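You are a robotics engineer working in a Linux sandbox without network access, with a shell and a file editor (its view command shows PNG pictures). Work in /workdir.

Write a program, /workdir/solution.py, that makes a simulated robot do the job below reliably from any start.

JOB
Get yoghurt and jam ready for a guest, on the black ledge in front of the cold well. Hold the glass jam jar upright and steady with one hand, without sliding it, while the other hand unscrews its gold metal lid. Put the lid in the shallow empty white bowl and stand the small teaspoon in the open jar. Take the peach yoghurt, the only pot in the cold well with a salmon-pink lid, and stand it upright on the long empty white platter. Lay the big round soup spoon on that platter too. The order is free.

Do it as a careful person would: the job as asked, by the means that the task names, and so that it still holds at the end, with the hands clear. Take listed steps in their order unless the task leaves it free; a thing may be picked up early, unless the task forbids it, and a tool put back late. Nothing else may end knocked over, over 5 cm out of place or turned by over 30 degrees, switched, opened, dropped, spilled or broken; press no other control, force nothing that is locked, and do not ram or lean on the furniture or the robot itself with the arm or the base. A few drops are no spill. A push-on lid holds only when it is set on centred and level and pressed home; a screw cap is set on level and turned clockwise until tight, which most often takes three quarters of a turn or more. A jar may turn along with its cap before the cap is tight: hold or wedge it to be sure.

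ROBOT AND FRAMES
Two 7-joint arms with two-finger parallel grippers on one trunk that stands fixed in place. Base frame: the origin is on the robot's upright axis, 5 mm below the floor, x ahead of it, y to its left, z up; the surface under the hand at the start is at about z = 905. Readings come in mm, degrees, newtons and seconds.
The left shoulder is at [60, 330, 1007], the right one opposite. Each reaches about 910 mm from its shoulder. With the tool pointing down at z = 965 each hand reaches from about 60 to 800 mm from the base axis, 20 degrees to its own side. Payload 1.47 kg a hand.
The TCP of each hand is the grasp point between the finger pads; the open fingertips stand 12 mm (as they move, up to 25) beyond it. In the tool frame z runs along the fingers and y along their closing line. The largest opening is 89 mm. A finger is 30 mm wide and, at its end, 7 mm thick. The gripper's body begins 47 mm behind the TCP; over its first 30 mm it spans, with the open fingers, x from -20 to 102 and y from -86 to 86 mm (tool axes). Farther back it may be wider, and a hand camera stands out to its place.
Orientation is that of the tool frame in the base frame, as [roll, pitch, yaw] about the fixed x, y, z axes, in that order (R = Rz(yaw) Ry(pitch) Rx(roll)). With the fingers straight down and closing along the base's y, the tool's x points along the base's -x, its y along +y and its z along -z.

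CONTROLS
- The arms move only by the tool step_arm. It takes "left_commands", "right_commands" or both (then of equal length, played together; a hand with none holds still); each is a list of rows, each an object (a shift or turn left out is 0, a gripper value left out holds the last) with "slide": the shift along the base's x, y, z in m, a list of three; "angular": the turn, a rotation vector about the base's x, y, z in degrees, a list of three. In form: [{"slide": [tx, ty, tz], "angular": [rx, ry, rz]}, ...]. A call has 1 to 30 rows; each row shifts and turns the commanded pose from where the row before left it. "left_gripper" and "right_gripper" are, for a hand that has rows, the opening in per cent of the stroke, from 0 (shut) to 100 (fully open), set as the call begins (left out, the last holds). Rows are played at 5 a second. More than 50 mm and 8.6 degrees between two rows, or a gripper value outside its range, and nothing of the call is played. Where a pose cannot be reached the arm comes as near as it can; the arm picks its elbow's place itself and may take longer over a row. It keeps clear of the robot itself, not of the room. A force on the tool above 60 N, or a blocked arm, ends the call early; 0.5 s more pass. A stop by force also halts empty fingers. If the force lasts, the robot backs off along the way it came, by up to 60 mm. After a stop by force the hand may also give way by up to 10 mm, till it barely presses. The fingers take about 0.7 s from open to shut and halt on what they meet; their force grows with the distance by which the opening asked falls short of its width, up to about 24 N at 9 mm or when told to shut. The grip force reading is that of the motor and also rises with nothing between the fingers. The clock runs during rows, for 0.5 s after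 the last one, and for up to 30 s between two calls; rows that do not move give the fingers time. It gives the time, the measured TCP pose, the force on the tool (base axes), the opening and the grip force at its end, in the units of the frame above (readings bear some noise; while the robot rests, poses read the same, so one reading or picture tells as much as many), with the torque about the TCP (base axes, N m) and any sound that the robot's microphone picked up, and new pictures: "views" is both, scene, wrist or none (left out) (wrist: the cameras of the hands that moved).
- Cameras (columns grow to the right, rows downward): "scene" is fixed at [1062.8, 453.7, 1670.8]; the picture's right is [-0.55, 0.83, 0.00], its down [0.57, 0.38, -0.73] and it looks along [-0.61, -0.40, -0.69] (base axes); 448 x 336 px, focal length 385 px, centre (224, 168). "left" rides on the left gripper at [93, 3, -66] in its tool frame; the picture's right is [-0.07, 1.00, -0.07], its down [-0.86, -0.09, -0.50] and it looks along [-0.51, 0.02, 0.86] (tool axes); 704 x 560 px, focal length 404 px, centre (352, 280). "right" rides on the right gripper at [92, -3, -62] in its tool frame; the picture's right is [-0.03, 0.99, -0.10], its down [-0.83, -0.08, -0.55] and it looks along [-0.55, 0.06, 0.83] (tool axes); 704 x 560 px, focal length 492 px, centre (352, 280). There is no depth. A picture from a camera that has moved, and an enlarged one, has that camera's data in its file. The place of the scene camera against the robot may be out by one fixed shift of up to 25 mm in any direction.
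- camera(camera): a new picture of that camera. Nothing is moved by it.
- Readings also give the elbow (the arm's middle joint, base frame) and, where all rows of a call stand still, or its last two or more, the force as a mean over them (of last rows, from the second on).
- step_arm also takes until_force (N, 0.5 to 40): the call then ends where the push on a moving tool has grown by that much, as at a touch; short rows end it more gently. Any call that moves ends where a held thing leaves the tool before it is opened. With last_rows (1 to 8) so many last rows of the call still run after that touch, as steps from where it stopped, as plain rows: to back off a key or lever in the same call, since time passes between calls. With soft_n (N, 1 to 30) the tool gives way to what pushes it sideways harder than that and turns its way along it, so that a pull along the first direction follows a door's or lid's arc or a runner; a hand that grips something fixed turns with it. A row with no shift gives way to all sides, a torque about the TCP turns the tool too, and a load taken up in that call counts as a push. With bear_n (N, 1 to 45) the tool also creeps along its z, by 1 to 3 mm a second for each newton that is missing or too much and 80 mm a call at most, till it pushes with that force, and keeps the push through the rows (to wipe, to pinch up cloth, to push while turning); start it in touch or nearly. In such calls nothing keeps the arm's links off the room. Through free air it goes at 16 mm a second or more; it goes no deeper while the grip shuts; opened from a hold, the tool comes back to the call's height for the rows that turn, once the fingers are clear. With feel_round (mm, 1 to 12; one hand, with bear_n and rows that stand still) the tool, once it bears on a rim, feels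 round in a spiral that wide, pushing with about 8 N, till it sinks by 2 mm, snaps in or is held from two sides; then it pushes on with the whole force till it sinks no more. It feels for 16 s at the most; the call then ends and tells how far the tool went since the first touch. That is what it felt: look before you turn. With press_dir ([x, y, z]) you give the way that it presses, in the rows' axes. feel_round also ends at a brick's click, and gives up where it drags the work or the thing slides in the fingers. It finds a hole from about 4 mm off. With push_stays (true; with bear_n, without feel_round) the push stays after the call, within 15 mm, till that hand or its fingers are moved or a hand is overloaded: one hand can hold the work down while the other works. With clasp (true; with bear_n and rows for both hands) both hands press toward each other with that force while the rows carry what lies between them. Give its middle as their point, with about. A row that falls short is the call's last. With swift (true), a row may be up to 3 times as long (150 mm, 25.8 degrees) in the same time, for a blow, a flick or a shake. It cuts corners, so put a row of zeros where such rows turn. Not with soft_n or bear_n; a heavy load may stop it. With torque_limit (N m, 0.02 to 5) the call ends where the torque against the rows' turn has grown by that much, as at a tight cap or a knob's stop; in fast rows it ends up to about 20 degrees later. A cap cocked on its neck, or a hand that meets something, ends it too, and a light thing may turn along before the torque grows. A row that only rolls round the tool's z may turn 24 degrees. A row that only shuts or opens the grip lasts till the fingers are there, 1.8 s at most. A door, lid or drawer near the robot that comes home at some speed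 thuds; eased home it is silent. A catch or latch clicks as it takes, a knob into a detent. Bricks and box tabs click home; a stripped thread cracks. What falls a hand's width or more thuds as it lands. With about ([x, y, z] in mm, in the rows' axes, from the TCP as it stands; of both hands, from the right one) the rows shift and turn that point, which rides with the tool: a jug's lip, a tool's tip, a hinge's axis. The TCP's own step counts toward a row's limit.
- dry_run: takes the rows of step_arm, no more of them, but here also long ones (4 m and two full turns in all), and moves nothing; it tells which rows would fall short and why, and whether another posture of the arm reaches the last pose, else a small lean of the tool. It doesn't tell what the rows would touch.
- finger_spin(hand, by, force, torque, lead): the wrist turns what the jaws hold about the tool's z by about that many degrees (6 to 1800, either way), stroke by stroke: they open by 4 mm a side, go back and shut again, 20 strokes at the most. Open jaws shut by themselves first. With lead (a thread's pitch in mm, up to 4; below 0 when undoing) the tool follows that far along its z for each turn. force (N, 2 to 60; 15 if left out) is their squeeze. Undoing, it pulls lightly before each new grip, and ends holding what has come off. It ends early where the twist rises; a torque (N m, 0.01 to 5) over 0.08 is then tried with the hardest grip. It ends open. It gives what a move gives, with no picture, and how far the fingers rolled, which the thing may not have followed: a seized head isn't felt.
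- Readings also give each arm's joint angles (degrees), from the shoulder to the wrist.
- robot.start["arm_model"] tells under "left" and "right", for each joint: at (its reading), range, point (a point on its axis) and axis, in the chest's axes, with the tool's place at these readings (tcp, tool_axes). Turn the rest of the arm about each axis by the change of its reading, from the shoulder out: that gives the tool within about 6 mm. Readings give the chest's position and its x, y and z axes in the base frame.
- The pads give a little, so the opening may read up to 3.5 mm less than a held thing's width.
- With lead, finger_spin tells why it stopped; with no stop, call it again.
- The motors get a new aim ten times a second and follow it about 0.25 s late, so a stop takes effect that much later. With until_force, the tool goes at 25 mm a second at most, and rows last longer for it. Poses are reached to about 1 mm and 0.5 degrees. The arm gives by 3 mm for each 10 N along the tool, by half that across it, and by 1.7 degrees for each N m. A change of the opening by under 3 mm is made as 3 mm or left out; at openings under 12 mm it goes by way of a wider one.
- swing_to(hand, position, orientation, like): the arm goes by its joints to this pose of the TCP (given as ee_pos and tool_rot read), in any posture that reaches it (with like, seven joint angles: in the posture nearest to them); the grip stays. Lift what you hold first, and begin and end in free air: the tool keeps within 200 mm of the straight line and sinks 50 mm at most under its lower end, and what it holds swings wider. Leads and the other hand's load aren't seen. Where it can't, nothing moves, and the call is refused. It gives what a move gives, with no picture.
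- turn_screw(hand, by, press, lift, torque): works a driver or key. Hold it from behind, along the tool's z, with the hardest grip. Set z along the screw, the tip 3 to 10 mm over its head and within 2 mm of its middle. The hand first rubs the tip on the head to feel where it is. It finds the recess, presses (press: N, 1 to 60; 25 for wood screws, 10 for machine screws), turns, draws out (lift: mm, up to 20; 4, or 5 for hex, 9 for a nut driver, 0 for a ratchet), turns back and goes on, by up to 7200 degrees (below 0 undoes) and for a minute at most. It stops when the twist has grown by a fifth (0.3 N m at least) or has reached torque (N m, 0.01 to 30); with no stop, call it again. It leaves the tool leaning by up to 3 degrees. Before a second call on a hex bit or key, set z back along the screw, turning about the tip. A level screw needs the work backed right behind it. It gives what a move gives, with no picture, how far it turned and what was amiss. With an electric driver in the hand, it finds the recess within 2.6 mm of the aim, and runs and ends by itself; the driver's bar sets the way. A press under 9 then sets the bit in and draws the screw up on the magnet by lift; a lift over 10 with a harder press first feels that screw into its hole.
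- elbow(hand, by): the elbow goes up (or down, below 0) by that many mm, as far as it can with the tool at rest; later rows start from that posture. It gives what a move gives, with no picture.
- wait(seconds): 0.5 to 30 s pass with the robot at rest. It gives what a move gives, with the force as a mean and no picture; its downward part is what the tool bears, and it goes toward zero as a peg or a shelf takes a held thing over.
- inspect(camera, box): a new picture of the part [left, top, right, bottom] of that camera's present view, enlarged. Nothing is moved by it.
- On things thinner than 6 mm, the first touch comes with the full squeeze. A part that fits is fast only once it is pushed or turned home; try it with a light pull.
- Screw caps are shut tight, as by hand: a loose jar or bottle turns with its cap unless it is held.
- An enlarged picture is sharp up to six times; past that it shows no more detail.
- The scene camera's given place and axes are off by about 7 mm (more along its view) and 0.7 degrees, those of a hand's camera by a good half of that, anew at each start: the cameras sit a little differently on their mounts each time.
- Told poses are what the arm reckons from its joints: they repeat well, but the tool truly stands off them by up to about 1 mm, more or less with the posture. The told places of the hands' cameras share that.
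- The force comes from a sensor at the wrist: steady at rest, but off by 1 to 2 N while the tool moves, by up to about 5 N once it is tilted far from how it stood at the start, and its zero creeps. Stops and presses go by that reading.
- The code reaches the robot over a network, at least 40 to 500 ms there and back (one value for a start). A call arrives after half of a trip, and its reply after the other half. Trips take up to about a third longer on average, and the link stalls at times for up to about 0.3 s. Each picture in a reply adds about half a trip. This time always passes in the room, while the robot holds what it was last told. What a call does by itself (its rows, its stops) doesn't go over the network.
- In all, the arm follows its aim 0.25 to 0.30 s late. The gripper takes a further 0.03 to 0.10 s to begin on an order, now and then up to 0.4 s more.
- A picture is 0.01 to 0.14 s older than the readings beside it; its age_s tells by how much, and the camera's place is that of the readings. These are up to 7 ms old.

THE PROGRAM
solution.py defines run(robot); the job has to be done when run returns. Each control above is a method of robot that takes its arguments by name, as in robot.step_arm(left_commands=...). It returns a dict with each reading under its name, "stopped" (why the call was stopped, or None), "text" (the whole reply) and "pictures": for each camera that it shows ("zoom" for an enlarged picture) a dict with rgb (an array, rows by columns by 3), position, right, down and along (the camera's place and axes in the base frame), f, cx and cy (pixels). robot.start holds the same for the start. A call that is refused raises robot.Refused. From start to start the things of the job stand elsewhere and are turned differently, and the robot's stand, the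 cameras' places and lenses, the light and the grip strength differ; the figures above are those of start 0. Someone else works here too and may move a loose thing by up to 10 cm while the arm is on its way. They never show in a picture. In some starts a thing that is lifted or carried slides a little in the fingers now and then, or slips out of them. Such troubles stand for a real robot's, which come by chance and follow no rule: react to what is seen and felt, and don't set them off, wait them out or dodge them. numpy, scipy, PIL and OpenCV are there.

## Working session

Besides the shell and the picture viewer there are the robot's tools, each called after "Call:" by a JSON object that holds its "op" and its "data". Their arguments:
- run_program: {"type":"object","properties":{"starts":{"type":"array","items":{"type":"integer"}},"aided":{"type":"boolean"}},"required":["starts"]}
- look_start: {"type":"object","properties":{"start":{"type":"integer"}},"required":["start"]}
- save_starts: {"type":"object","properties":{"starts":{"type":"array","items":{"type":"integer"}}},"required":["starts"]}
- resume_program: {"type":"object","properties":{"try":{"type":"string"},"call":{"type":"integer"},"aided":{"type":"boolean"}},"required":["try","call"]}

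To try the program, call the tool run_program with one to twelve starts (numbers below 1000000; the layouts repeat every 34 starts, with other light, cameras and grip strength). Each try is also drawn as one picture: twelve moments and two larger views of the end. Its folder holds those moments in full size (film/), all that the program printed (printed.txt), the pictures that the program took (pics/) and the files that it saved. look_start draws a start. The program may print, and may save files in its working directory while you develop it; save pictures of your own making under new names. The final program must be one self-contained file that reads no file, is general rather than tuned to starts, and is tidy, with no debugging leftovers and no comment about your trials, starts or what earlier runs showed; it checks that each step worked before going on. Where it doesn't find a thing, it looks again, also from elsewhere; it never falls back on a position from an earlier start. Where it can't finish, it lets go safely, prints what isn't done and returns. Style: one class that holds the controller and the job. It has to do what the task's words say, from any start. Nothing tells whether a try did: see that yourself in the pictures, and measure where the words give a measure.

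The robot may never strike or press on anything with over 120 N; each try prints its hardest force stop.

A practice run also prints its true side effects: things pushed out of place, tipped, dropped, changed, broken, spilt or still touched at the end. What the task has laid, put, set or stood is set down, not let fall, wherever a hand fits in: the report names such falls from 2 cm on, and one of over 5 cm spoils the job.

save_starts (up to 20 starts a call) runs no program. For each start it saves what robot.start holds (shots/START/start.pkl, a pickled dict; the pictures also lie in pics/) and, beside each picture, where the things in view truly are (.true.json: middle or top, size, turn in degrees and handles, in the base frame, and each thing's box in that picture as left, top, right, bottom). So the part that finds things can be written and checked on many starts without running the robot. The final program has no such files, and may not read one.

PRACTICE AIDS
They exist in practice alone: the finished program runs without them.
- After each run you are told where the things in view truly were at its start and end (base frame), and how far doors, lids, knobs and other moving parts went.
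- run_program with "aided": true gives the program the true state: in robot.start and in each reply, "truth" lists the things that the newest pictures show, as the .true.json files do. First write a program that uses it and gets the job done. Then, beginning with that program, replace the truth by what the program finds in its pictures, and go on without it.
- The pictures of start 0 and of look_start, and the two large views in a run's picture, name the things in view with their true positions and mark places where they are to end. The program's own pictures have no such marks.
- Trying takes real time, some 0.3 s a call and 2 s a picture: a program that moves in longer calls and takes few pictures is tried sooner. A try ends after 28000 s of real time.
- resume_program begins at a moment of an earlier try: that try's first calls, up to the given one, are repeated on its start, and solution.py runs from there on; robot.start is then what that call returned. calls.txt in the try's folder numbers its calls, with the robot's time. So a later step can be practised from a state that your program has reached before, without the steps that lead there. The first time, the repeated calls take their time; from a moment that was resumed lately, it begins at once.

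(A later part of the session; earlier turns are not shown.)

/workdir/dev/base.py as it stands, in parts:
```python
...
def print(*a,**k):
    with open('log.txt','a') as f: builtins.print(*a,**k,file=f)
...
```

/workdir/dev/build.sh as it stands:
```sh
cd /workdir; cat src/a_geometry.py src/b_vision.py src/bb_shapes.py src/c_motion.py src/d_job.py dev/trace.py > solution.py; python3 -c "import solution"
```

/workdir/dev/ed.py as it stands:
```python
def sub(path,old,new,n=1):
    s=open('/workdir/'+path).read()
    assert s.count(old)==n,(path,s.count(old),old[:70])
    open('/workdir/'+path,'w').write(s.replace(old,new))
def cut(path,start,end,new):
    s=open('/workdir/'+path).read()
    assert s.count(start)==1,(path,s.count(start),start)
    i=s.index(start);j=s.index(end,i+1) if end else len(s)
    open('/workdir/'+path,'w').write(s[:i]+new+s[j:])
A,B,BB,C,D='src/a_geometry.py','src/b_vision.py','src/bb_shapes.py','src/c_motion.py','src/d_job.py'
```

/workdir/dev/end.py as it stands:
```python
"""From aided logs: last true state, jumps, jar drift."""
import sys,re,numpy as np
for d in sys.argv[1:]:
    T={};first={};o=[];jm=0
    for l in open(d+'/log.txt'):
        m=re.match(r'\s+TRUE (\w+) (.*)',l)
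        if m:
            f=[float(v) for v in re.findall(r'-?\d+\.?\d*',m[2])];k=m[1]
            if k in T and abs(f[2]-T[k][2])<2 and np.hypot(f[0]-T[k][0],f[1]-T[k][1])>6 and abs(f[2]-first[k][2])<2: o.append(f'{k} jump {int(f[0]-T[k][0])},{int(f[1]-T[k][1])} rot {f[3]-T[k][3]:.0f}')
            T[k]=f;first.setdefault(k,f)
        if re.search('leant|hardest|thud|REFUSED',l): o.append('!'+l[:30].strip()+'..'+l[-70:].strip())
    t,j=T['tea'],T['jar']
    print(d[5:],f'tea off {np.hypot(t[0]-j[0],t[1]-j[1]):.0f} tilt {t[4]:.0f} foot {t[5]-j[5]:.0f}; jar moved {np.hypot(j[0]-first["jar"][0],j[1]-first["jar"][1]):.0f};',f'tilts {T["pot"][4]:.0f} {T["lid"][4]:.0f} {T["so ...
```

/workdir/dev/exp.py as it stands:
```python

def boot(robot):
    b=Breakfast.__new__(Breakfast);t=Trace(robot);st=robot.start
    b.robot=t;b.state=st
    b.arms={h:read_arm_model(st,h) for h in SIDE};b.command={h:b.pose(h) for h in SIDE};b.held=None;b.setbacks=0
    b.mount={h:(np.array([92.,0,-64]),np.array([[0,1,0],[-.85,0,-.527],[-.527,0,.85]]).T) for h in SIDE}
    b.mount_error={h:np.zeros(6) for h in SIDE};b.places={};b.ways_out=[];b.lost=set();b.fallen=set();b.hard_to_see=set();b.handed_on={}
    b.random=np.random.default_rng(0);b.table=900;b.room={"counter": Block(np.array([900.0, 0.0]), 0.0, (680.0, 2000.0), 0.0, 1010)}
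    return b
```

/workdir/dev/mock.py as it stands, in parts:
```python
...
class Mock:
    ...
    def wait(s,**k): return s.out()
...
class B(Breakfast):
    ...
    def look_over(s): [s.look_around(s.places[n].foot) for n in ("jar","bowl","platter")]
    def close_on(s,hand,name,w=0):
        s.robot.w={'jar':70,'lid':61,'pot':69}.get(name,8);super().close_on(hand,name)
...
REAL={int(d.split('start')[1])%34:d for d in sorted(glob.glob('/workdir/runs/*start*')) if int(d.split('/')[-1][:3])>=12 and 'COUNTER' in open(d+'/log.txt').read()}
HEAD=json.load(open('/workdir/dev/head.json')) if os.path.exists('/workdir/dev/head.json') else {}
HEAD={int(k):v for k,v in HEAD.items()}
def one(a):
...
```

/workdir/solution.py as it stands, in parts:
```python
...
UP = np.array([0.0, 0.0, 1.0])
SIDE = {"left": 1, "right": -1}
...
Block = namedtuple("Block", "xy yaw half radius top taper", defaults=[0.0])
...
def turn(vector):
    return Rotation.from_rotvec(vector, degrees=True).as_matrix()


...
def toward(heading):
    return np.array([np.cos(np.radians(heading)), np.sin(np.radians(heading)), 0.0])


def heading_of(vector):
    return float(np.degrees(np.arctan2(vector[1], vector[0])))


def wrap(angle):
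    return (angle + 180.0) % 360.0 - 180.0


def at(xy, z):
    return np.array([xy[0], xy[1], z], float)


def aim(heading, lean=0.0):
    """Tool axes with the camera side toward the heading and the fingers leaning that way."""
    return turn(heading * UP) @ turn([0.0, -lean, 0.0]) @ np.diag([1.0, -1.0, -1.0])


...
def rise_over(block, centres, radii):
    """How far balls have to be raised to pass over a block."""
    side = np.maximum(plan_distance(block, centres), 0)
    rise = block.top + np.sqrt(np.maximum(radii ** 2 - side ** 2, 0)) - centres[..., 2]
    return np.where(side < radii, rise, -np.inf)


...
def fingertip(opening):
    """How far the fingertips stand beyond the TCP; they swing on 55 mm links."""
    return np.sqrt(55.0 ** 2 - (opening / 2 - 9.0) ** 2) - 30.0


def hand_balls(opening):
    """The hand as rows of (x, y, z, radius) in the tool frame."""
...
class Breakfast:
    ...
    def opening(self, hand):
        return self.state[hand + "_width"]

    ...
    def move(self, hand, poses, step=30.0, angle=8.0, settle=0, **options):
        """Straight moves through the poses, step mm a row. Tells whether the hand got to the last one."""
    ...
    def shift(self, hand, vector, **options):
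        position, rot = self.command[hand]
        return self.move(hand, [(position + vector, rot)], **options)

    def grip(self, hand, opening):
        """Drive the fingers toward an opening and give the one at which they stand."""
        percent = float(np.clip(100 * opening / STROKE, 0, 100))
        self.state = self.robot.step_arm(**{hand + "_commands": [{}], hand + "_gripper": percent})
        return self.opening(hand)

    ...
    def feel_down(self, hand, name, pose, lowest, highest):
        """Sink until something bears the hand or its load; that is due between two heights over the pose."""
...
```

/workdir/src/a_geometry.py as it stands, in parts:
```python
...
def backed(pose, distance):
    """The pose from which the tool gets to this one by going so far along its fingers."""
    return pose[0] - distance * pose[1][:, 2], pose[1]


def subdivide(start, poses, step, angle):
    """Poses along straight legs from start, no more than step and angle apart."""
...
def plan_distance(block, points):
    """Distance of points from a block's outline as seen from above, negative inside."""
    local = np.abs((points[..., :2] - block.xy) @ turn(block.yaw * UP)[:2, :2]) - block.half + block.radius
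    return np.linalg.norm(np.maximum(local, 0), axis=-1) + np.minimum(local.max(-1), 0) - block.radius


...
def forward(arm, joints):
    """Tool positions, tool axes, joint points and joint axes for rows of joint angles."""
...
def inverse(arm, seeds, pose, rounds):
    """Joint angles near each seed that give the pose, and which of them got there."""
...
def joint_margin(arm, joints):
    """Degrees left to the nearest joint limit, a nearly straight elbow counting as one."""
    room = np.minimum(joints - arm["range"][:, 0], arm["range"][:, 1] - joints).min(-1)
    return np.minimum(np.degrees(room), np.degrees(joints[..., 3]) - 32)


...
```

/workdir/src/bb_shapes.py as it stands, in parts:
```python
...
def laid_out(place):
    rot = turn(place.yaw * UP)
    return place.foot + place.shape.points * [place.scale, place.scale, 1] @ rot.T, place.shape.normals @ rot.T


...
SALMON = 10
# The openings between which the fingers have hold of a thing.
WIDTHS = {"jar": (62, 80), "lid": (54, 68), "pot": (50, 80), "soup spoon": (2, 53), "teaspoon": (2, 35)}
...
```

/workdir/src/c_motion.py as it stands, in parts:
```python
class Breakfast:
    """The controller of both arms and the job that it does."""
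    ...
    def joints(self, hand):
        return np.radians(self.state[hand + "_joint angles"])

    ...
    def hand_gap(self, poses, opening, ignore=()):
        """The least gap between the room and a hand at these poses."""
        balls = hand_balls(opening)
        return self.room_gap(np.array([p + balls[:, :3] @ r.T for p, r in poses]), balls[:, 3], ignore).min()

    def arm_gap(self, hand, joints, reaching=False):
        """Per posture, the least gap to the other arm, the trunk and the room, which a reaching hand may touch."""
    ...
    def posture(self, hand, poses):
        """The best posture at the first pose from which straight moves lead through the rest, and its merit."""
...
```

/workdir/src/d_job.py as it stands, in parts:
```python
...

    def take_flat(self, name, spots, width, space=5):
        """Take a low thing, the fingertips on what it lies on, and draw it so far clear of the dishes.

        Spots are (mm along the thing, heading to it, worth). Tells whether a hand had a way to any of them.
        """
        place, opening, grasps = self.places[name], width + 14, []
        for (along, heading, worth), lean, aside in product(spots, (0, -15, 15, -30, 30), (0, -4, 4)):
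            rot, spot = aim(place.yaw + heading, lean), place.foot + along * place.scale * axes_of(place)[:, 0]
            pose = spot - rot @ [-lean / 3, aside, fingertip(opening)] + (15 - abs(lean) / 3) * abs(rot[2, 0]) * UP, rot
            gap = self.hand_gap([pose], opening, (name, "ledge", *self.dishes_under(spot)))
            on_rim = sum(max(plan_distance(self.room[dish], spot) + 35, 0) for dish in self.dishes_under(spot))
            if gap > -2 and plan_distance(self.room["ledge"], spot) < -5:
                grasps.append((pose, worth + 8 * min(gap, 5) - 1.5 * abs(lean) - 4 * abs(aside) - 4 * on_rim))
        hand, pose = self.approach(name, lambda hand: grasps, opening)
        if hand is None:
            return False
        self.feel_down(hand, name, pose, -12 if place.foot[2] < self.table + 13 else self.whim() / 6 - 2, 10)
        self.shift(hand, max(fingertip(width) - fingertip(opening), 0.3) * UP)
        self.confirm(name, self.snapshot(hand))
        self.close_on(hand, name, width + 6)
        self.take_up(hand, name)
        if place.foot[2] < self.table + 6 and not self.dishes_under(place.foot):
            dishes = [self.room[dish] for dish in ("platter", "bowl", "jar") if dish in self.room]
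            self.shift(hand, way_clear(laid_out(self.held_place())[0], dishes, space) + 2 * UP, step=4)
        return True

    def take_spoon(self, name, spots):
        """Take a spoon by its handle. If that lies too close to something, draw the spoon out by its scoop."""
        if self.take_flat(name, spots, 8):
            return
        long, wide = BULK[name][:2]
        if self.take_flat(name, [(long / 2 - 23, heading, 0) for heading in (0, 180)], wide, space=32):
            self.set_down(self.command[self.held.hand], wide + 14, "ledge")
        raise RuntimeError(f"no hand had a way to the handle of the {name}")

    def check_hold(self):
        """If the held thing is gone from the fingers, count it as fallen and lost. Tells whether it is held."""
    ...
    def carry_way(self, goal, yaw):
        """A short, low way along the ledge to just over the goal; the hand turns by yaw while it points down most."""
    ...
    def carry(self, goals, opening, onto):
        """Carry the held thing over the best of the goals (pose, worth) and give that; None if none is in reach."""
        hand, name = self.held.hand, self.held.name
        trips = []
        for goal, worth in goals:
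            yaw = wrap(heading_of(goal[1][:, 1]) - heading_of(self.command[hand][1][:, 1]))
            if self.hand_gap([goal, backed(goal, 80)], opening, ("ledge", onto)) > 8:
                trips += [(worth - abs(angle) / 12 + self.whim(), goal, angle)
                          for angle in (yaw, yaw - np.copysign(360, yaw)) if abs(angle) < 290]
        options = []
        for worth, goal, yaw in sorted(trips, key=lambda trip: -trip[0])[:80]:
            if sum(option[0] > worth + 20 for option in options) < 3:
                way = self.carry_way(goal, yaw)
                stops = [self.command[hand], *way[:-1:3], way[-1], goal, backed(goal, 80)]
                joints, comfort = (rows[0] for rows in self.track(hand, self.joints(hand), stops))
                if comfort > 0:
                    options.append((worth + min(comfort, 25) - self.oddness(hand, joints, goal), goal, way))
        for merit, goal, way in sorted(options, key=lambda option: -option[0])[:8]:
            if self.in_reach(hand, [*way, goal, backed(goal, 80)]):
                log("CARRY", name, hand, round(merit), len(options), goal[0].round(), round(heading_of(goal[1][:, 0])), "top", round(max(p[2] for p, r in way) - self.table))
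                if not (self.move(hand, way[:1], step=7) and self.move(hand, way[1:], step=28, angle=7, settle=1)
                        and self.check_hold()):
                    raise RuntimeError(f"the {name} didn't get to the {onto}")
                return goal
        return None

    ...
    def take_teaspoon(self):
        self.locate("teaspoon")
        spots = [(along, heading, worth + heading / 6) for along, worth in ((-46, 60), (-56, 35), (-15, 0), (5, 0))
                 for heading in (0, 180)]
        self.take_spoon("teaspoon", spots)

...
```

```bash
cd /workdir && for d in 023_start110 023_start112 025_start114; do grep -e "^GRASP .*spoon" -e "take_flat/shift" runs/$d/log.txt | cut -c1-110; done; sh dev/build.sh; cat dev/exp.py >> solution.py; cat > dev/gtest.py <<'E'
def run(robot):
    b=boot(robot);h=min(SIDE,key=b.opening)
    def tea():
        x=min([x for x in robot.camera(camera=h)['truth'] if 'spoon' in x['name'] and 'centre' in x],key=lambda x:np.linalg.norm(x['centre']-b.pose(h)[0]))
        return np.array(x['centre'],float),x['yaw'],x['tilt'],x['name'],x['foot_top_z'][0]
    b.grip(h,22);b.shift(h,25*UP,step=5)
    soup=tea()[3]!='teaspoon'
    for along,lean in [(8 if soup else -46,l) for l in (0,10,20,30,-10,0,10,20)]:
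        b.grip(h,40);c,yaw,tilt,_,z=tea();b.grip(h,22)
        flip=180*(abs(wrap(heading_of(b.pose(h)[1][:,0])-yaw))>90);l=lean if flip else -lean
        rot=aim(yaw+flip,l);spot=at(c,z)+along*toward(yaw)
        pose=spot-rot@[-l/3,0,fingertip(22)]+(15-abs(l)/3)*abs(rot[2,0])*UP,rot
        b.move(h,[(pose[0]+20*UP,rot)]);b.feel_down(h,'teaspoon',pose,-12,20);b.shift(h,0.3*UP)
        o=[b.grip(h,0)];p0=b.pose(h)[0]
        b.shift(h,2*UP);b.state=robot.wait(seconds=3);o.append(b.opening(h))
        if o[-1]>2:
            b.shift(h,15*UP,step=5);b.state=robot.wait(seconds=15);t=tea();o+=[b.opening(h),t[2]-tilt,(t[0]-c-b.pose(h)[0]+p0).round().tolist()];b.shift(h,-16*UP,step=3,until_force=3)
        print(along,lean,flip,o)
        b.grip(h,22);b.shift(h,25*UP,step=6)
E
cat dev/gtest.py >> solution.py
```

```text
GRASP soup spoon right [334.9 -35.4 926.5] 88 0 [ 8. -0.  7.]
GRASP soup spoon left [3.517e+02 8.000e-01 9.255e+02] 88 0 [ 8. -0.  7.]
67 take_flat/shift/move l 1  t 128.3 [351.7, 0.3, 925.2] [180, 0, 88] F [0.2, 0.2, -0.1] w 22.0 0.1 q [43, -3,
71 take_flat/shift/move l 1  t 132.7 [351.5, 0.2, 927.2] [180, 0, 88] F [-0.1, 0.2, -0.5] w 6.8 23.5 q [43, -3
GRASP teaspoon right [ 316.8 -335.1  925.6] -95 0 [-46.   0.  11.]
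300 take_flat/shift/move r 1  t 547.5 [317.5, -335.2, 924.7] [180, 0, -95] F [0.5, 0.2, -0.2] w 22.4 0.1 q [-4
304 take_flat/shift/move r 1  t 551.6 [317.3, -335.4, 926.9] [180, 0, -95] F [0.7, 0.1, -0.8] w 8.8 23.7 q [-4
GRASP soup spoon left [312.6 -35.9 927.8] -102 0 [-8. -0.  7.]
46 take_flat/shift/move l 1  t 82.6 [312.6, -35.8, 929.1] [-180, 0, -102] F [-0.1, 0.1, 0.0] w 21.4 0.0 q [54,
50 take_flat/shift/move l 1  t 86.5 [312.5, -36.0, 931.1] [-180, 0, -102] F [0.1, 0.0, -0.5] w 7.3 27.3 q [54,
GRASP soup spoon left [314.2 -30.  928.8] -102 0 [-8.  0.  7.]
74 take_flat/shift/move l 1  t 129.8 [313.2, -30.4, 929.2] [-180, 0, -102] F [-0.2, 0.1, 0.1] w 22.4 0.0 q [53
78 take_flat/shift/move l 1  t 133.4 [313.3, -30.4, 931.2] [-180, 0, -102] F [-0.1, 0.2, -0.4] w 6.9 27.2 q [5
GRASP teaspoon right [ 296.7 -331.1  927.7] 86 0 [-46.  -0.  11.]
194 take_flat/shift/move r 1  t 342.2 [296.2, -331.3, 929.6] [180, 0, 86] F [-0.3, 0.1, 0.2] w 21.4 0.0 q [0, 
GRASP teaspoon right [ 300.2 -331.5  927.4] 86 0 [-46.  -4.  11.]
213 take_flat/shift/move r 1  t 373.0 [300.4, -331.5, 929.9] [180, 0, 86] F [-0.3, 0.2, 0.2] w 21.4 0.0 q [3, 
217 take_flat/shift/move r 1  t 376.6 [300.3, -331.4, 931.9] [180, 0, 86] F [-0.3, 0.3, -0.3] w 9.2 27.9 q [3,
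GRASP soup spoon left [362.2 240.6 921. ] -79 0 [-8.  0.  7.]
46 take_flat/shift/move l 1  t 79.9 [362.4, 241.4, 922.0] [180, 0, -79] F [-0.6, -0.3, 0.5] w 21.7 0.1 q [18, 
50 take_flat/shift/move l 1  t 83.5 [362.3, 241.2, 924.0] [180, 0, -79] F [-0.4, -0.2, -0.1] w 7.2 27.1 q [18,
GRASP teaspoon right [ 528.1 -272.7  920.7] -128 0 [-46.   0.  11.]
174 take_flat/shift/move r 1  t 305.9 [528.5, -272.3, 922.7] [180, 0, -128] F [-0.4, 0.1, 0.0] w 22.0 0.1 q [1
178 take_flat/shift/move r 1  t 309.4 [528.6, -272.5, 924.8] [180, 0, -128] F [-0.2, 0.2, -0.6] w 9.1 28.2 q [
GRASP teaspoon right [533.3 -42.1 933.7] 91 15 [-47.   0.  12.]
211 take_flat/shift/move r 1  t 369.2 [533.2, -43.7, 925.8] [-180, -15, 92] F [-0.6, -0.3, 0.1] w 21.3 0.0 q [
GRASP teaspoon right [533.7 -41.7 932. ] -89 0 [43.  0. 20.]
233 take_flat/shift/move r 1  t 410.4 [533.6, -43.1, 922.8] [180, 0, -88] F [-0.8, 0.1, 0.0] w 22.0 0.1 q [32,
237 take_flat/shift/move r 1  t 413.9 [533.6, -43.1, 925.0] [180, 0, -88] F [-0.7, 0.0, -0.4] w 8.7 27.6 q [32
```

Call:
{"op": "resume_program", "data": {"try": "023_start112", "call": 50, "aided": true}}

```text
start 112: the program ran to its end; ended at 385 s after 137 calls; force stops 0; side effects: the hand isn't clear of guest cutlery soup spoon8; picture: runs/028_start112/film.png
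truly, at the start (base frame, mm): apricot jam jar middle [380.0, -273.0, 955.0], turned 28.0 degrees; lid middle [380.0, -273.0, 1003.0], turned 28.0 degrees; spare bowl top [411.0, -463.0, 910.0], turned 3.0 degrees; teaspoon middle [293.0, -376.0, 911.0], turned -94.0 degrees; jam top [380.0, -273.0, 908.0], turned 28.0 degrees; peach yoghurt pot middle [686.0, -334.0, 807.0], turned -22.0 degrees; spare platter middle [470.0, 104.0, 914.0], turned 88.0 degrees; soup spoon middle [314.0, -27.0, 913.0], turned -102.0 degrees; spare bowl middle [411.0, -463.0, 929.0], turned 3.0 degrees; kitchen scale tare button middle [555.0, -613.0, 923.0], slid to -0.0 (shut 0.0, open 2.0); kitchen scale middle [650.0, -577.0, 913.0], turned -102.0 degrees; foil lid middle [685.0, -336.0, 840.0], its own corners [[653.0, -348.0, 840.0], [701.0, -367.0, 840.0], [720.0, -320.0, 840.0], [672.0, -300.0, 840.0]], 100% lying open
truly, at the end (base frame, mm): apricot jam jar middle [380.0, -273.0, 955.0], turned 28.0 degrees; lid middle [380.0, -273.0, 1003.0], turned 28.0 degrees; spare bowl top [411.0, -463.0, 910.0], turned 3.0 degrees; teaspoon middle [293.0, -376.0, 911.0], turned -94.0 degrees; jam top [380.0, -273.0, 908.0], turned 28.0 degrees; peach yoghurt pot middle [686.0, -334.0, 807.0], turned -22.0 degrees; spare platter middle [470.0, 104.0, 914.0], turned 88.0 degrees; soup spoon middle [311.0, -18.0, 913.0], turned -99.0 degrees; spare bowl middle [411.0, -463.0, 929.0], turned 3.0 degrees; foil lid middle [591.0, -87.0, 831.0], its own corners [[562.0, -89.0, 833.0], [598.0, -116.0, 841.0], [619.0, -85.0, 830.0], [584.0, -60.0, 823.0]], 100% lying open; foil lid middle [613.0, -46.0, 836.0], its own corners [[589.0, -46.0, 820.0], [603.0, -63.0, 860.0], [638.0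, -47.0, 851.0], [622.0, -30.0, 813.0]], 64% lying open; foil lid middle [614.0, -16.0, 829.0], its own corners [[595.0, 4.0, 823.0], [598.0, -41.0, 820.0], [633.0, -36.0, 836.0], [629.0, 7.0, 838.0]], 100% lying open; cream cheese portion middle [615.0, -53.0, 831.0], turned -47.0 degrees; cream cheese portion middle [617.0, -15.0, 822.0], turned -84.0 degrees; foil lid middle [616.0, -55.0, 816.0], its own corners [[587.0, -59.0, 815.0], [623.0, -81.0, 832.0], [644.0, -52.0, 816.0], [609.0, -32.0, 800.0]], 100% lying open; cream cheese portion middle [627.0, -91.0, 832.0], turned 53.0 degrees
truly, parts that move: kitchen scale tare button slides from 0 (shut) to 2 (open) mm: -0 at the start, -0 to -0 on the way, -0 at the end; cold well thermostat turns from -75 (shut) to 75 (open) degrees: -25 at the start, -25 to -25 on the way, -25 at the end
8 0 0 [7.3, 7.3, 7.3, 2, [-0.0, 1.0, 1.0]]
8 10 0 [7.6, 7.6, 7.6, 3, [-1.0, -0.0, -0.0]]
8 20 0 [7.6, 7.6, 7.6, 0, [-0.0, -0.0, 1.0]]
8 30 0 [7.3, 7.3, 7.3, -2, [0.0, -1.0, 0.0]]
8 -10 0 [6.9, 6.9, 6.9, 1, [0.0, -0.0, 1.0]]
8 0 0 [7.3, 7.3, 0.0, 1, [1.0, 6.0, -17.0]]
8 10 0 [7.3, 7.3, 7.3, -6, [1.0, -0.0, 0.0]]
8 20 0 [7.6, 7.6, 7.6, -1, [0.0, -0.0, 0.0]]
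```

Call:
{"op": "resume_program", "data": {"try": "025_start114", "call": 178, "aided": true}}

```text
start 114: the program ran to its end; ended at 584 s after 135 calls; force stops 0; side effects: none; picture: runs/029_start114/film.png
truly, at the start (base frame, mm): apricot jam jar middle [530.0, 96.0, 948.0], turned 44.0 degrees; lid middle [530.0, 96.0, 996.0], turned 44.0 degrees; teaspoon middle [555.0, -236.0, 904.0], turned 52.0 degrees; jam top [530.0, 96.0, 901.0], turned 44.0 degrees; peach yoghurt pot middle [807.0, -225.0, 800.0], turned -13.0 degrees; spare platter middle [503.0, 371.0, 907.0], turned -82.0 degrees; soup spoon middle [360.0, 249.0, 906.0], turned -79.0 degrees; fridge switch middle [352.0, -82.0, 789.0], turned to 10.0 degrees (shut -10.0, open 10.0); fridge thermostat middle [352.0, -167.0, 787.0], turned to -25.0 degrees (shut -75.0, open 75.0); cold well thermostat middle [309.0, 351.0, 787.0], turned to -25.0 degrees (shut -75.0, open 75.0)
truly, at the end (base frame, mm): apricot jam jar middle [530.0, 96.0, 948.0], turned 44.0 degrees; lid middle [526.0, -457.0, 910.0], turned -1.0 degrees; teaspoon middle [541.0, -225.0, 904.0], turned 46.0 degrees; jam top [530.0, 96.0, 901.0], turned 44.0 degrees; peach yoghurt pot middle [516.0, 280.0, 934.0], turned 2.0 degrees; spare platter middle [503.0, 371.0, 907.0], turned -82.0 degrees; soup spoon middle [482.0, 403.0, 910.0], turned -82.0 degrees; spare bowl middle [524.0, -458.0, 922.0], turned -58.0 degrees; fridge switch middle [352.0, -82.0, 789.0], turned to 10.0 degrees (shut -10.0, open 10.0); foil lid middle [675.0, 5.0, 824.0], its own corners [[647.0, -2.0, 826.0], [687.0, -23.0, 833.0], [703.0, 11.0, 822.0], [664.0, 30.0, 816.0]], 100% lying open; foil lid middle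 [804.0, -149.0, 833.0], its own corners [[829.0, -124.0, 833.0], [777.0, -126.0, 833.0], [780.0, -178.0, 833.0], [831.0, -176.0, 833.0]], 100% lying open; pineapple yoghurt pot middle [804.0, -151.0, 800.0], turned -177.0 degrees; foil lid middle [704.0, 10.0, 825.0], its own corners [[695.0, -6.0, 847.0], [715.0, 34.0, 841.0], [714.0, 26.0, 803.0], [694.0, -12.0, 810.0]], 21% lying open; foil lid middle [727.0, -11.0, 818.0], its own corners [[704.0, 2.0, 806.0], [711.0, -34.0, 832.0], [749.0, -24.0, 831.0], [741.0, 11.0, 806.0]], 98% lying open; kitchen scale middle [812.0, -460.0, 906.0], turned -67.0 degrees; cream cheese portion middle [674.0, 31.0, 787.0], turned -126.0 degrees
truly, parts that move: fridge switch turns from -10 (shut) to 10 (open) degrees: 10 at the start, 10 to 10 on the way, 10 at the end; fridge thermostat turns from -75 (shut) to 75 (open) degrees: -25 at the start, -25 to -25 on the way, -25 at the end; cold well thermostat turns from -75 (shut) to 75 (open) degrees: -25 at the start, -25 to -25 on the way, -25 at the end; glass cupboard drawer slides from 0 (shut) to 475 (open) mm: 0 at the start, 0 to 0 on the way, 0 at the end
-46 0 180 [9.1, 8.7, 8.7, 2, [-0.0, 0.0, -0.0]]
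-46 10 180 [8.4, 8.4, 8.4, 0, [-0.0, 0.0, 0.0]]
-46 20 180 [8.4, 8.4, 8.4, 0, [-1.0, 0.0, -1.0]]
-46 30 180 [8.4, 8.4, 8.4, 0, [0.0, 0.0, -0.0]]
-46 -10 180 [0.0, 0.0]
-46 0 180 [8.7, 8.7, 8.7, 4, [-1.0, 0.0, 0.0]]
-46 10 180 [8.4, 8.4, 8.4, 0, [-1.0, 2.0, 0.0]]
-46 20 180 [8.4, 8.4, 8.4, 0, [-1.0, 0.0, -0.0]]
```

```bash
cd /workdir && python3 - <<'E'
import sys
sys.path.insert(0,'/workdir/dev')
from ed import *
sub(D,'''    def take_flat(self, name, spots, width, space=5):
        """Take a low thing, the fingertips on what it lies on, and draw it so far clear of the dishes.

        Spots are (mm along the thing, heading to it, worth). Tells whether a hand had a way to any of them.
        """
''','''    def take_flat(self, name, spots, width, space=5):
        """Take a low thing, the fingertips on what it lies on, and draw it so far clear of the dishes.

        Spots are (mm along the thing, heading to it, worth). A thin handle is held best by fingers that lean
        toward its end. Tells whether a hand had a way to any of the spots.
        """
''')
sub(D,'''            if gap > -2 and plan_distance(self.room["ledge"], spot) < -5:
''','''            if width == HANDLE:
                worth += 340 * min(-rot[:, 2] @ toward(place.yaw), 0.26)
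            if gap > -2 and plan_distance(self.room["ledge"], spot) < -5:
''')
sub(D,'''self.take_flat(name, spots, 8)''','''self.take_flat(name, spots, HANDLE)''')
sub(D,'''((-46, 60), (-56, 35), (-15, 0), (5, 0))''','''((-46, 90), (-56, 60), (-15, 0), (5, 0))''')
sub(BB,'''# The openings between''','''# The width of a spoon's handle.
HANDLE = 8
# The openings between''')
sub(D,'''                if not (self.move(hand, way[:1], step=7) and self.move(hand, way[1:], step=28, angle=7, settle=1)
                        and self.check_hold()):
                    raise RuntimeError(f"the {name} didn't get to the {onto}")
''','''                for leg, step in ((way[:1], 7), (way[1:], 28)):
                    if not (self.move(hand, leg, step=step, angle=7, settle=1) and self.check_hold()):
                        raise RuntimeError(f"the {name} didn't get to the {onto}")
''')
E
sh dev/build.sh; sed -n 60,100p dev/mock.py;  (timeout 560 python3 dev/mock.py "range(34)" 2>&1 | cut -c1-600 | grep -v '^ *$' | tail -20)
```

```text
                f=[float(v) for v in re.findall(r'-?\d+\.?\d*',l)]
                if l.startswith('GRASP'): break
                if l.startswith('CAL'): s.table=f[0]
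                if l.startswith('COUNTER'):
                    h,front,rear,end=f;ahead,left=toward(h)[:2],toward(h+90)[:2]
                    s.room.update({"ledge": Block(ahead * (front + rear) / 2, h, ((rear - front) / 2, 2000), 0, s.table),
            "counter": Block(ahead * (rear + 400) + left * (end - 800), h, (400, 800), 0, s.table + 20),
            "well": Block(ahead * (rear + 400), h, (400, 2000), 0, s.table - 45)})
                if l.startswith('NOTE'):
                    n=l[5:l.index('[')-1];s.note(n,Place(SHAPES[n],np.array(f[:3]),*f[3:]))
        if s.seed:
            g=np.random.default_rng(s.seed*100+s.k)
            for n in g.permutation(['soup spoon','teaspoon','lid','bowl','platter','pot'])[:3]:
                old=s.places[n]
                for _ in range(50):
                    p=old._replace(foot=old.foot+g.uniform(40,100)*toward(g.uniform(0,360)))
                    pts=laid_out(p)[0];ok=plan_distance(s.room['well' if n=='pot' else 'ledge'],pts).max()<-8
                    if ok and all(plan_distance(b,pts).min()>12 for k,b in s.room.items() if k not in('ledge','well',n,'jar' if n=='lid' else '')): s.note(n,p);break
        s.lost.clear()
import glob
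REAL={int(d.split('start')[1])%34:d for d in sorted(glob.glob('/workdir/runs/*start*')) if int(d.split('/')[-1][:3])>=12 and 'COUNTER' in open(d+'/log.txt').read()}
HEAD=json.load(open('/workdir/dev/head.json')) if os.path.exists('/workdir/dev/head.json') else {}
HEAD={int(k):v for k,v in HEAD.items()}
def one(a):
    k,seed=a;L=[];S.log=lambda *x:L.append(x);S.print=lambda *x:L.append(('PRINT',*x))
    r=Mock(k);b=B(r);b.k=k;b.seed=seed;t=time.time()
    try: b.run()
    except Exception: L.append(('CRASH',S.traceback.format_exc()[-500:]))
    o=[]
    for x in L:
        if x[0]=='GRASP': o.append(f'{x[1][:3]}:{x[2][0]} h{x[4]} l{x[5]}'+(f' a{x[6][0]:.0f} d{-x[6][2]:.0f}' if x[1]=='pot' else ''))
        elif x[0]=='CARRY': o.append(f'>{x[3]}/{x[4]}^{x[8]}')
        elif x[0]=='JARPLAN': o.append(f'J{x[1]}:{x[2][0][1][0]}{x[2][0][2]}/{x[2][0][0]}')
        elif x[0]=='SWEEP' and x[1]==9 or x[0] in('NOTE','FELT','TROUBLE') or x[-1]==[]: pass
        else: o.append('['+' '.join(map(str,x))+']')
    o=[a for a,b in zip(o,[0]+o) if a!=b];s=' '.join(o)
    if os.environ.get('V') is None and '[' not in s and len(o)<=12: return f'{k}:ok{len(o)//2}{o[2].split(":")[0]}'
    return f'\n{k} {time.time()-t:.0f}s '+s[:int(os.environ.get('V',330))]+'\n'
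if __name__=='__main__':
    from multiprocessing import Pool
    ks=eval(sys.argv[1]);seed=int(sys.argv[2]) if len(sys.argv)>2 else 0
Traceback (most recent call last):
  File "/workdir/dev/mock.py", line 80, in <module>
    REAL={int(d.split('start')[1])%34:d for d in sorted(glob.glob('/workdir/runs/*start*')) if int(d.split('/')[-1][:3])>=12 and 'COUNTER' in open(d+'/log.txt').read()}
                                                                                                                                              ~~~~^^^^^^^^^^^^^^
FileNotFoundError: [Errno 2] No such file or directory: '/workdir/runs/026_start118/log.txt'
```

```bash
cd /workdir && sed -i "s/>=12 and 'COUNTER'/>=12 and not d.endswith('025_start124') and os.path.exists(d+'\/log.txt') and 'COUNTER'/" dev/mock.py; (V=150 timeout 560 python3 dev/mock.py "range(34)" 2>&1 | grep -v '^ *$' | sed -e 's/ J[0-9].* pot:. [^>]*>[^ ]*//' | cut -c1-200 | tail -40)
```

```text
0 28s sou:l h1 l15 >21/3^71 tea:r h113 l15 >102/4^50 tea:l h90 l15 >101/3
1 31s sou:l h-88 l-15 >12/3^71 tea:r h34 l15 >86/3^50 tea:r h45 l15 >87/3^50 tea:l h45 l15 >85/3^50 tea
2 20s sou:l h-80 l-15 >20/3^84 tea:r h-92 l15 >73/11^98 tea:r h-90 l15 >82/4^50 tea:l h-90 l15 >83/3^50
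3 24s sou:l h-95 l-15 >22/3^71 tea:l h61 l15 >95/3^153 tea:r h45 l15 >98/
4 17s sou:l h-97 l-15 >22/3^71 tea:r h-29 l-15 >59/3^95 tea:r h135 l15 >62/4^50 tea:l h135 l15 >46/7^50 
5 29s sou:l h-104 l-15 >22/3^71 tea:r h162 l15 >-26/7^50 tea:r h135 l15 >-19/5^50 tea:r h135 l15 >-19/5^
6 17s sou:l h-84 l-15 >22/3^71 tea:r h164 l15 >67/4^124 tea:r h180 l15 >70/3^50 tea:l h-180 l15 >71/3^
7 45s sou:l h-90 l-15 >21/3^71 tea:l h110 l15 >60/7^98 tea:r h45 l15 >70/3
8 30s sou:r h88 l15 >23/3^71 tea:r h-95 l15 >-27/5^124 tea:l h45 l15 >1/3^50 tea:r h45 l30 >1/3^50 tea:l
9 17s sou:l h-94 l-15 >22/3^72 tea:r h105 l15 >70/3^86 tea:l h90 l15 >70/3^50 tea:l h90 l15 >70/3^50 te
10 18s sou:l h-102 l-15 >22/3^70 tea:r h86 l15 >51/6^153 tea:r h90 l15 >66/3^50 tea:l h90 l15 >63/3^50 te
11 18s sou:l h-102 l-15 >20/3^71 tea:r h-84 l15 >100/3^50 tea:r h-90 l15 >102/3^50 tea:l h-90 l15 >103/3
12 18s sou:l h-79 l-15 >22/3^71 tea:r h-128 l15 >98/6^50 tea:l h-90 l15 >103/3^50 t
13 17s sou:l h-99 l-15 >22/3^71 tea:r h-97 l15 >55/11^76 tea:r h-90 l15 >69/4^50 tea:l h-90 l15 >70/3^50
14 46s sou:l h-90 l-15 >20/3^137 tea:r h60 l15 >93/48
15 55s sou:l h-90 l-15 >23/3^71 tea:r h70 l15 >-90/3^70 tea:r h45 l15 >-88/3^50 tea:r h45 l15 >-88/3^50
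16 33s sou:r h94 l-15 >23/3^71 tea:r h175 l15 >-41/3^153 tea:l h45 l15 >9/3^50 tea:r h45 l30 >9/3^50 tea:
17 14s sou:l h-101 l-15 >22/3^70 tea:r h-94 l15 >82/3^50 tea:r h-90 l15 >83/3^50 tea:l h-90 l15 >84/3^50
18 16s sou:l h91 l15 >17/6^71 tea:r h-107 l15 >95/3^87 tea:r h-90 l15 >98/3^50 tea:l h-90 l15 >99/3^50 t
19 15s sou:l h-87 l15 >17/3^71 tea:r h-5 l15 >27/5^50 tea:r h0 l15 >27/7^50 tea:l h0 l15 >34/5^50 tea:l 
20 12s sou:l h-106 l-15 >21/3^71 tea:l h91 l15 >78/3^50 tea:r h90 l15 >79/3^50 tea:r h90 l15 >79/3^50 tea
21 15s sou:l h-6 l15 >14/5^71 tea:r h-19 l15 >102/3^50 tea:r h0 l15 >105/3^50 tea:l h0 l15 >105/3^50 t
22 14s sou:l h-96 l-15 >16/3^71 tea:r h1 l15 >91/3^50 tea:r h0 l15 >91/3^50 tea:l h0 l15 >91/3^50 tea:r
23 23s sou:l h81 l15 >17/3^72 tea:l h-62 l15 >107/3^5
24 14s sou:l h47 l-15 >20/3^71 tea:r h83 l15 >87/3^141 tea:l h90 l15 >87/3^50 tea:l h90 l15 >87/3^50 tea:
25 16s sou:l h-90 l-15 >23/3^71 tea:r h-86 l15 [PRINT there is no place to put the teaspoon down] [PRINT 
26 14s sou:l h98 l-15 >14/3^71 tea:r h102 l15 >79/3^50 tea:l h90 l15 >79/3^50 tea:l h90 l15 >79/3^50 tea:r
27 28s sou:l h-95 l-15 >8/4^72 tea:l h136 l15 >90/12^50 tea:l h135 l15 >88/1
28 18s sou:l h-82 l15 >20/3^71 tea:r h138 l15 >56/3^50 tea:r h135 l15 >57/3^50 tea:l h135 l15 >33/17^50 
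29 26s sou:l h87 l15 >22/3^71 tea:r h-16 l15 >105/3^50 tea:r h0 l15 >107/3^
30 13s sou:l h-102 l15 >20/3^86 tea:r h-23 l15 >106/3^50 tea:l h0 l15 >108/3^50 tea:l h0 l15 >108/3^50 
31 30s sou:l h79 l-15 >19/3^71 tea:r h-27 l15 >94/3^50 tea:r h-45 l15 >96/3
32 15s sou:l h-84 l15 >9/3^72 tea:r h113 l15 >76/3^90 tea:l h90 l15 >77/3^50 tea:l h90 l15 >77/3^50 tea:r 
33 25s sou:l h104 l-15 >23/3^71 tea:l h-139 l15 >59/3^50 tea:l h-135 l15 >
```

```bash
cd /workdir && python3 - <<'E'
t=open('dev/mock.py').read()
t=t.replace("    def close_on(s,hand,name,w=0):","    def feel_down(s,h,n,p,lo,hi): super().feel_down(h,n,p,max(lo,0),hi)\n    def close_on(s,hand,name,w=0):")
open('dev/mock.py','w').write(t)
from solution import *
jar=Block(np.zeros(2),0,(36,36),36,103);balls=hand_balls(10)
for along,lean,flip in ((-46,0,180),(-46,12,180),(-46,15,180),(-50,12,180),(-54,12,180),(-50,28,180),(-50,-12,0)):
    rot=aim(flip,lean);spot=np.array([along,0,0.])
    p=spot-rot@[-lean/3,0,fingertip(22)]+(15-abs(lean)/3)*abs(rot[2,0])*UP
    foot,ax=rot.T@-p,rot.T;o=[]
    for pitch,off in ((80,10),(77,14),(75,16)):
        axes=turn([0,-pitch,0])@turn(180*UP);tip=3*UP-off*toward(0)
        R=axes@ax.T;P=tip-axes@[70,0,13]-R@foot
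        r=rise_over(jar,P+balls[:,:3]@R.T,balls[:,3]+4);o.append((pitch,round(r.max(),1),balls[r.argmax()].round().tolist()))
    print(along,lean,flip,o)
E
grep -h "FELT jar" runs/02[35]*/log.txt | sort | uniq -c | tr '\n' ' '; for d in runs/025_start11[5-9]; do grep -A12 "FELT jar" $d/log.txt | grep "TRUE tea" | cut -c1-70; done
```

```text
-46 0 180 [(80, np.float64(6.8), [-12.0, 8.0, 22.0, 4.0]), (77, np.float64(8.4), [-12.0, 8.0, 22.0, 4.0]), (75, np.float64(9.6), [-12.0, 8.0, 22.0, 4.0])]
-46 12 180 [(80, np.float64(4.3), [-12.0, 8.0, -8.0, 4.0]), (77, np.float64(4.8), [-12.0, 8.0, 22.0, 4.0]), (75, np.float64(6.1), [-12.0, 8.0, 22.0, 4.0])]
-46 15 180 [(80, np.float64(4.9), [-12.0, 8.0, -8.0, 4.0]), (77, np.float64(5.0), [-12.0, 8.0, -8.0, 4.0]), (75, np.float64(5.1), [-12.0, 8.0, 22.0, 4.0])]
-50 12 180 [(80, np.float64(0.3), [-12.0, 8.0, -8.0, 4.0]), (77, np.float64(0.9), [-12.0, 8.0, 22.0, 4.0]), (75, np.float64(2.2), [-12.0, 8.0, 22.0, 4.0])]
-54 12 180 [(80, np.float64(-3.6), [-12.0, 8.0, -8.0, 4.0]), (77, np.float64(-3.0), [-12.0, 8.0, 22.0, 4.0]), (75, np.float64(-1.7), [-12.0, 8.0, 22.0, 4.0])]
-50 28 180 [(80, np.float64(4.7), [0.0, 23.0, -28.0, 10.0]), (77, np.float64(4.0), [-12.0, 8.0, -8.0, 4.0]), (75, np.float64(22.0), [-22.0, 11.0, -55.0, 12.0])]
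-50 -12 0 [(80, np.float64(0.3), [12.0, -8.0, -8.0, 4.0]), (77, np.float64(0.9), [12.0, 8.0, 22.0, 4.0]), (75, np.float64(2.2), [12.0, 8.0, 22.0, 4.0])]
      1 FELT jar -0.2       2 FELT jar 0.0       1 FELT jar 0.2       1 FELT jar 0.4       1 FELT jar 0.5       1 FELT jar 0.6       1 FELT jar 0.7       1 FELT jar 0.8       1 FELT jar 0.9       1 FELT jar 1.0       2 FELT jar 1.1       3 FELT jar 1.2       1 FELT jar 1.4       2 FELT jar 1.5       1 FELT jar 1.8       3 FELT jar 2.2       TRUE tea [346, -123, 961] -85.0 66 [894.0, 1027.0] [[345.0, -115
      TRUE tea [428, 192, 961] -66.0 66 [894.0, 1029.0] [[424.0, 200.0
      TRUE tea [439, -215, 967] -107.0 66 [899.0, 1034.0] [[442.0, -20
      TRUE tea [389, -250, 974] -111.0 65 [907.0, 1041.0] [[391.0, -24
      TRUE tea [525, -130, 978] -116.0 79 [908.0, 1048.0] [[527.0, -12
```

```bash
cd /workdir && python3 - <<'E'
import sys
sys.path.insert(0,'/workdir/dev')
from ed import *
sub(D,'(0, -15, 15, -30, 30)','(0, -12, 12, -28, 28)')
sub(D,'worth += 340 * min(-rot[:, 2] @ toward(place.yaw), 0.26)','worth += 400 * min(-rot[:, 2] @ toward(place.yaw), 0.2)')
sub(D,'((-46, 90), (-56, 60),','((-48, 90), (-56, 60),')
E
sh dev/build.sh; (timeout 560 python3 dev/mock.py "range(34)" 2>&1 | grep -v '^ *$' | sed -e 's/ J[0-9].* pot:. [^>]*>[^ ]*//' | cut -c1-330 | tail -40)
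```

```text
0:ok5J54 1:ok4J32 2:ok4J56 3:ok5J35 4:ok4J24 5:ok4J23 6:ok4J41 7:ok5J5 
8 15s sou:r h88 l12 >23/3^71 tea:r h-95 l12 >-42/4^50 tea:r h-90 l12 >-36/3^50 tea:l h-90 l28 >-11/6^147 tea:l h-90 l12 >1/3^50 tea:r h-90 l0 >14/7^252
 9:ok4J46 10:ok4J18 11:ok4J34 12:ok5J40 13:ok4J36 14:ok5J31 15:ok4J13 16:ok4J9 17:ok4J11 18:ok4J30 19:ok4J18 20:ok4J7 21:ok4J19 22:ok4J16 23:ok6J31 24:ok4J20 25:ok4J3 26:ok4J43 27:ok5J19 28:ok4J24 29:ok5J46 30:ok4J37 31:ok5J36 32:ok4J42 33:ok5J37 
```

```bash
cd /workdir && cat > dev/m8.py <<'E'
import sys
sys.path.insert(0,'/workdir/dev')
import mock
from mock import *
def carry(s,goals,opening,onto):
    if onto=='jar':
        h=s.held.hand;o=[]
        for g,w in goals:
            gap=s.hand_gap([g,backed(g,80)],opening,("ledge",onto))
            j,m=s.posture(h,[(g[0]+120*UP,g[1]),g,backed(g,80)])
            o.append(f"{heading_of(g[1][:,2]):.0f}:{'G' if gap<=8 else ''}{'-' if j is None else round(m)}")
        sys.stdout.write(f"{h} {s.places['jar'].foot.round()} {s.command[h][0].round()} {np.degrees(s.joints(h)).round()}\n"+' '.join(o)+'\n')
    return Breakfast.carry(s,goals,opening,onto)
B.carry=carry
print(one((int(sys.argv[1]),0)))
E
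python3 dev/m8.py 8
```

```text
right [ 468. -286.  902.] [ 317. -335.  930.] [ 14. -41.  -5. 158. -16.  67. 112.]
-0:- 15:- 30:- 45:4 60:8 75:5 90:6 105:10 120:23 135:-2 150:- 165:- 180:- -165:- -150:- -135:- -120:- -105:G- -90:G- -75:G- -60:- -45:- -30:- -15:-10
right [ 468. -286.  902.] [ 360. -396.  931.] [ -3. -32.  -2. 153. -15.  59.  94.]
-0:- 15:- 30:- 45:4 60:8 75:5 90:6 105:10 120:23 135:-1 150:- 165:- 180:- -165:- -150:- -135:- -120:- -105:G- -90:G- -75:G- -60:- -45:- -30:- -15:-10
left [ 468. -286.  902.] [ 360. -394.  933.] [ 62.  50.   6.  58.  10.  47. -31.]
0:- 15:- 30:- 45:- 60:G- 75:G- 90:G- 105:G- 120:G- 135:G- 150:- 165:- -180:- -165:- -150:- -135:- -120:G- -105:G- -90:G- -75:G- -60:G- -45:- -30:-8 -15:-
left [ 468. -286.  902.] [420. 234. 931.] [  8. -18.   1. 142.  15.  55. -90.]
-0:- 15:- 30:- 45:- 60:- 75:- 90:- 105:- 120:- 135:- 150:- 165:- 180:- -165:- -150:- -135:- -120:- -105:G- -90:G- -75:G- -60:- -45:-2 -30:17 -15:-
right [ 468. -286.  902.] [420. 225. 929.] [ 58.  42.  -1.  63.   1.  75. 147.]
-0:-7 15:-8 30:-3 45:7 60:21 75:23 90:24 105:24 120:24 135:3 150:- 165:- 180:- -165:- -150:- -135:- -120:9 -105:24 -90:24 -75:24 -60:23 -45:19 -30:7 -15:-3

8 19s sou:r h88 l12 >23/3^71 J4:l-42/112 >21/3^147 pot:r h38 l10 a5 d29 >22/3^80 tea:r h-95 l12 >-42/4^50 tea:r h-90 l12 >-36/3^50 tea:l h-90 l28 >-10/6^147 tea:l h-90 l12 >1/3^50 tea:r h-90 l0 >14/7^252
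```

```bash
cd /workdir && cat > dev/m8.py <<'E'
import sys
sys.path.insert(0,'/workdir/dev')
import mock
from mock import *
def carry(s,goals,opening,onto):
    if onto=='jar':
        h=s.held.hand;arm=s.arms[h];sys.stdout.write(str(np.degrees(arm['range']).round().tolist())+'\n')
        for g,w in goals:
            j,m=s.posture(h,[(g[0]+120*UP,g[1]),g,backed(g,80)])
            if j is None: continue
            yaw=wrap(heading_of(g[1][:,1])-heading_of(s.command[h][1][:,1]))
            for a in (yaw,yaw-np.copysign(360,yaw)):
                way=s.carry_way(g,a);st=[s.command[h],*way[:-1:3],way[-1],g,backed(g,80)];q=s.joints(h)[None];P=subdivide(st[0],st[1:],50,15)
                for k,p in enumerate(P):
                    m,ok=inverse(arm,q,p,8);v=[ok[0]-.5,.7-np.abs(m-q).max(),joint_margin(arm,m)[0]-4,s.arm_gap(h,m,True)[0]-5,(forward(arm,m)[2][0,3,2]-arm['point'][1,2])/3-10];q=m
                    if min(v)<0: break
                sys.stdout.write(f"{heading_of(g[1][:,2]):.0f} {a:.0f} {k+1}/{len(P)} {np.round(v,1).tolist()} {np.degrees(q[0]).round().tolist()} best {np.degrees(j).round().tolist()}\n")
        sys.exit()
    return Breakfast.carry(s,goals,opening,onto)
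B.carry=carry
print(one((int(sys.argv[1]),0)))
E
python3 dev/m8.py 8 | sed 's/\.0//g'
```

```text
[[-175, 175], [-116, 118], [-175, 175], [-3, 181], [-175, 175], [-95, 178], [-175, 175]]
45 140 20/25 [0.5, 0.4, 14.6, 71.1, -0.6] [61, -88, -72, 162, -31, 2, -41] best [-22, -37, -3, 156, 101, 72, -121]
45 -220 8/31 [-0.5, 0.6, -4, 106, 85.8] [-7, -25, 7, 125, 2, 92, 175] best [-22, -37, -3, 156, 101, 72, -121]
60 155 19/25 [0.5, 0.5, 22.1, 101.4, -2.2] [65, -90, -64, 148, -21, 34, -46] best [-26, -22, -5, 145, 90, 91, -123]
60 -205 8/31 [0.5, 0.5, -2.8, 105.1, 85.9] [-4, -25, 5, 125, 1, 92, 174] best [-26, -22, -5, 145, 90, 91, -123]
75 170 18/24 [0.5, 0.6, 23.1, 85.1, -0.8] [73, -89, -65, 136, -11, 51, -58] best [-29, -9, -3, 132, 81, 105, -125]
75 -190 7/25 [-0.5, 0.6, -4, 107.4, 86.2] [-10, -24, 9, 124, 3, 92, 175] best [-29, -9, -3, 132, 81, 105, -125]
90 -175 7/24 [-0.5, 0.5, -4, 106.3, 86.4] [-4, -24, 5, 124, 1, 92, 175] best [-34, 4, 3, 118, 74, 117, -125]
90 185 19/24 [0.5, 0.5, 18.7, 18.6, -10.2] [83, -93, -72, 126, 1, 61, -72] best [-34, 4, 3, 118, 74, 117, -125]
105 -160 7/25 [0.5, 0.5, -0.7, 104.8, 86.4] [-3, -24, 5, 124, 0, 92, 172] best [-31, 15, 4, 103, 68, 127, -125]
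105 200 21/25 [0.5, 0.6, 23.5, 10.1, -4.3] [92, -89, -80, 113, 6, 80, -81] best [-31, 15, 4, 103, 68, 127, -125]
120 -145 8/25 [-0.5, 0.6, -4, 107.9, 87] [-7, -22, 7, 123, 2, 91, 175] best [-30, 27, 10, 88, 62, 135, -123]
120 215 28/31 [0.5, 0.6, 27.4, -2.5, -0] [104, -85, -88, 98, 8, 97, -88] best [-30, 27, 10, 88, 62, 135, -123]
135 -130 8/25 [0.5, 0.5, -2.5, 106.1, 87.1] [-3, -22, 5, 123, 0, 91, 174] best [-51, 49, 56, 75, 41, 130, -106]
135 230 29/31 [0.5, 0.6, 29.6, -8.7, 1.1] [118, -82, -96, 82, 8, 115, -95] best [-51, 49, 56, 75, 41, 130, -106]
-15 80 19/19 [-0.5, 0.4, -4, 50.5, 48.2] [14, -62, 33, 181, -101, 41, 141] best [-24, -35, 56, 165, 54, -48, -8]
-15 -280 7/32 [-0.5, 0.6, -4, 105.7, 85.1] [-10, -27, 8, 126, 3, 92, 175] best [-24, -35, 56, 165, 54, -48, -8]
```

```bash
cd /workdir && (for s in 1 2; do timeout 280 python3 dev/mock.py "range(34)" $s 2>&1 | grep -v '^ *$' | sed -e 's/ J[0-9].* pot:. [^>]*>[^ ]*//' -e 's/[0-9]*:ok[45]J[0-9]* //g' | cut -c1-330 | grep -v '^ *$'; done)
```

```text
9:ok6J44 
25 16s sou:l h-90 l-12 >23/3^71 J4:l-36/113 >23/3^147 [PRINT no hand had a way to the handle of the teaspoon] [PRINT not done: the teaspoon hasn't been brought to the jar]
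8 18s sou:r h88 l12 >23/3^71 tea:r h-95 l12 >-42/4^50 tea:r h-90 l12 >-36/3^50 tea:l h-90 l28 >-10/6^147 tea:l h-90 l12 >1/3^50 tea:r h-90 l0 >14/7^252
 12:ok6J40 23:ok6J16 27:ok6J19 
```

```bash
cd /workdir && cat > dev/m25.py <<'E'
import sys
sys.path.insert(0,'/workdir/dev')
from mock import *
def w(s):
    for n in ('teaspoon','jar','bowl','platter'): sys.stdout.write(f"{n} {s.places[n].foot.round()} {s.places[n].yaw:.0f} gap {plan_distance(s.room[n],laid_out(s.places['teaspoon'])[0]).min():.0f}\n")
B.withdraw=w
print(one((int(sys.argv[1]),int(sys.argv[2]))))
E
python3 dev/m25.py 25 1; python3 dev/m25.py 25 0; cat runs/0[12]*/printed.txt | grep "isn't where" | sort | uniq -c; python3 dev/end.py $(ls -d runs/01[1-8]* runs/02[35]*) 2>/dev/null | grep -o "[a-z]* jump" | sort | uniq -c
```

```text
25 18s sou:l h-90 l-12 >23/3^71 J0:-0/0 tea:r h-86 l12 [PRINT there is no room yet to hold the jar] [PRINT there is no place to put the teaspoon down] pot:r h-18 l17 a3 d29 >22/3^81 J4:l-36/113 >23/3^147 [PRINT no hand had a way to the handle of the teaspoon] [CRASH e "/workdir/solution.py", line 1490, in run
    self.withdraw()
    ~~

teaspoon [ 488. -280.  900.] 30 gap -34
jar [ 488. -280.  900.] -0 gap -28
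bowl [ 517. -450.  898.] 0 gap 97
platter [536.  26. 899.] 88 gap 122
25:ok4J3
      1 the jar isn't where it was
      3 the lid isn't where it was
      2 the platter isn't where it was
     11 the soup spoon isn't where it was
     17 the teaspoon isn't where it was
```

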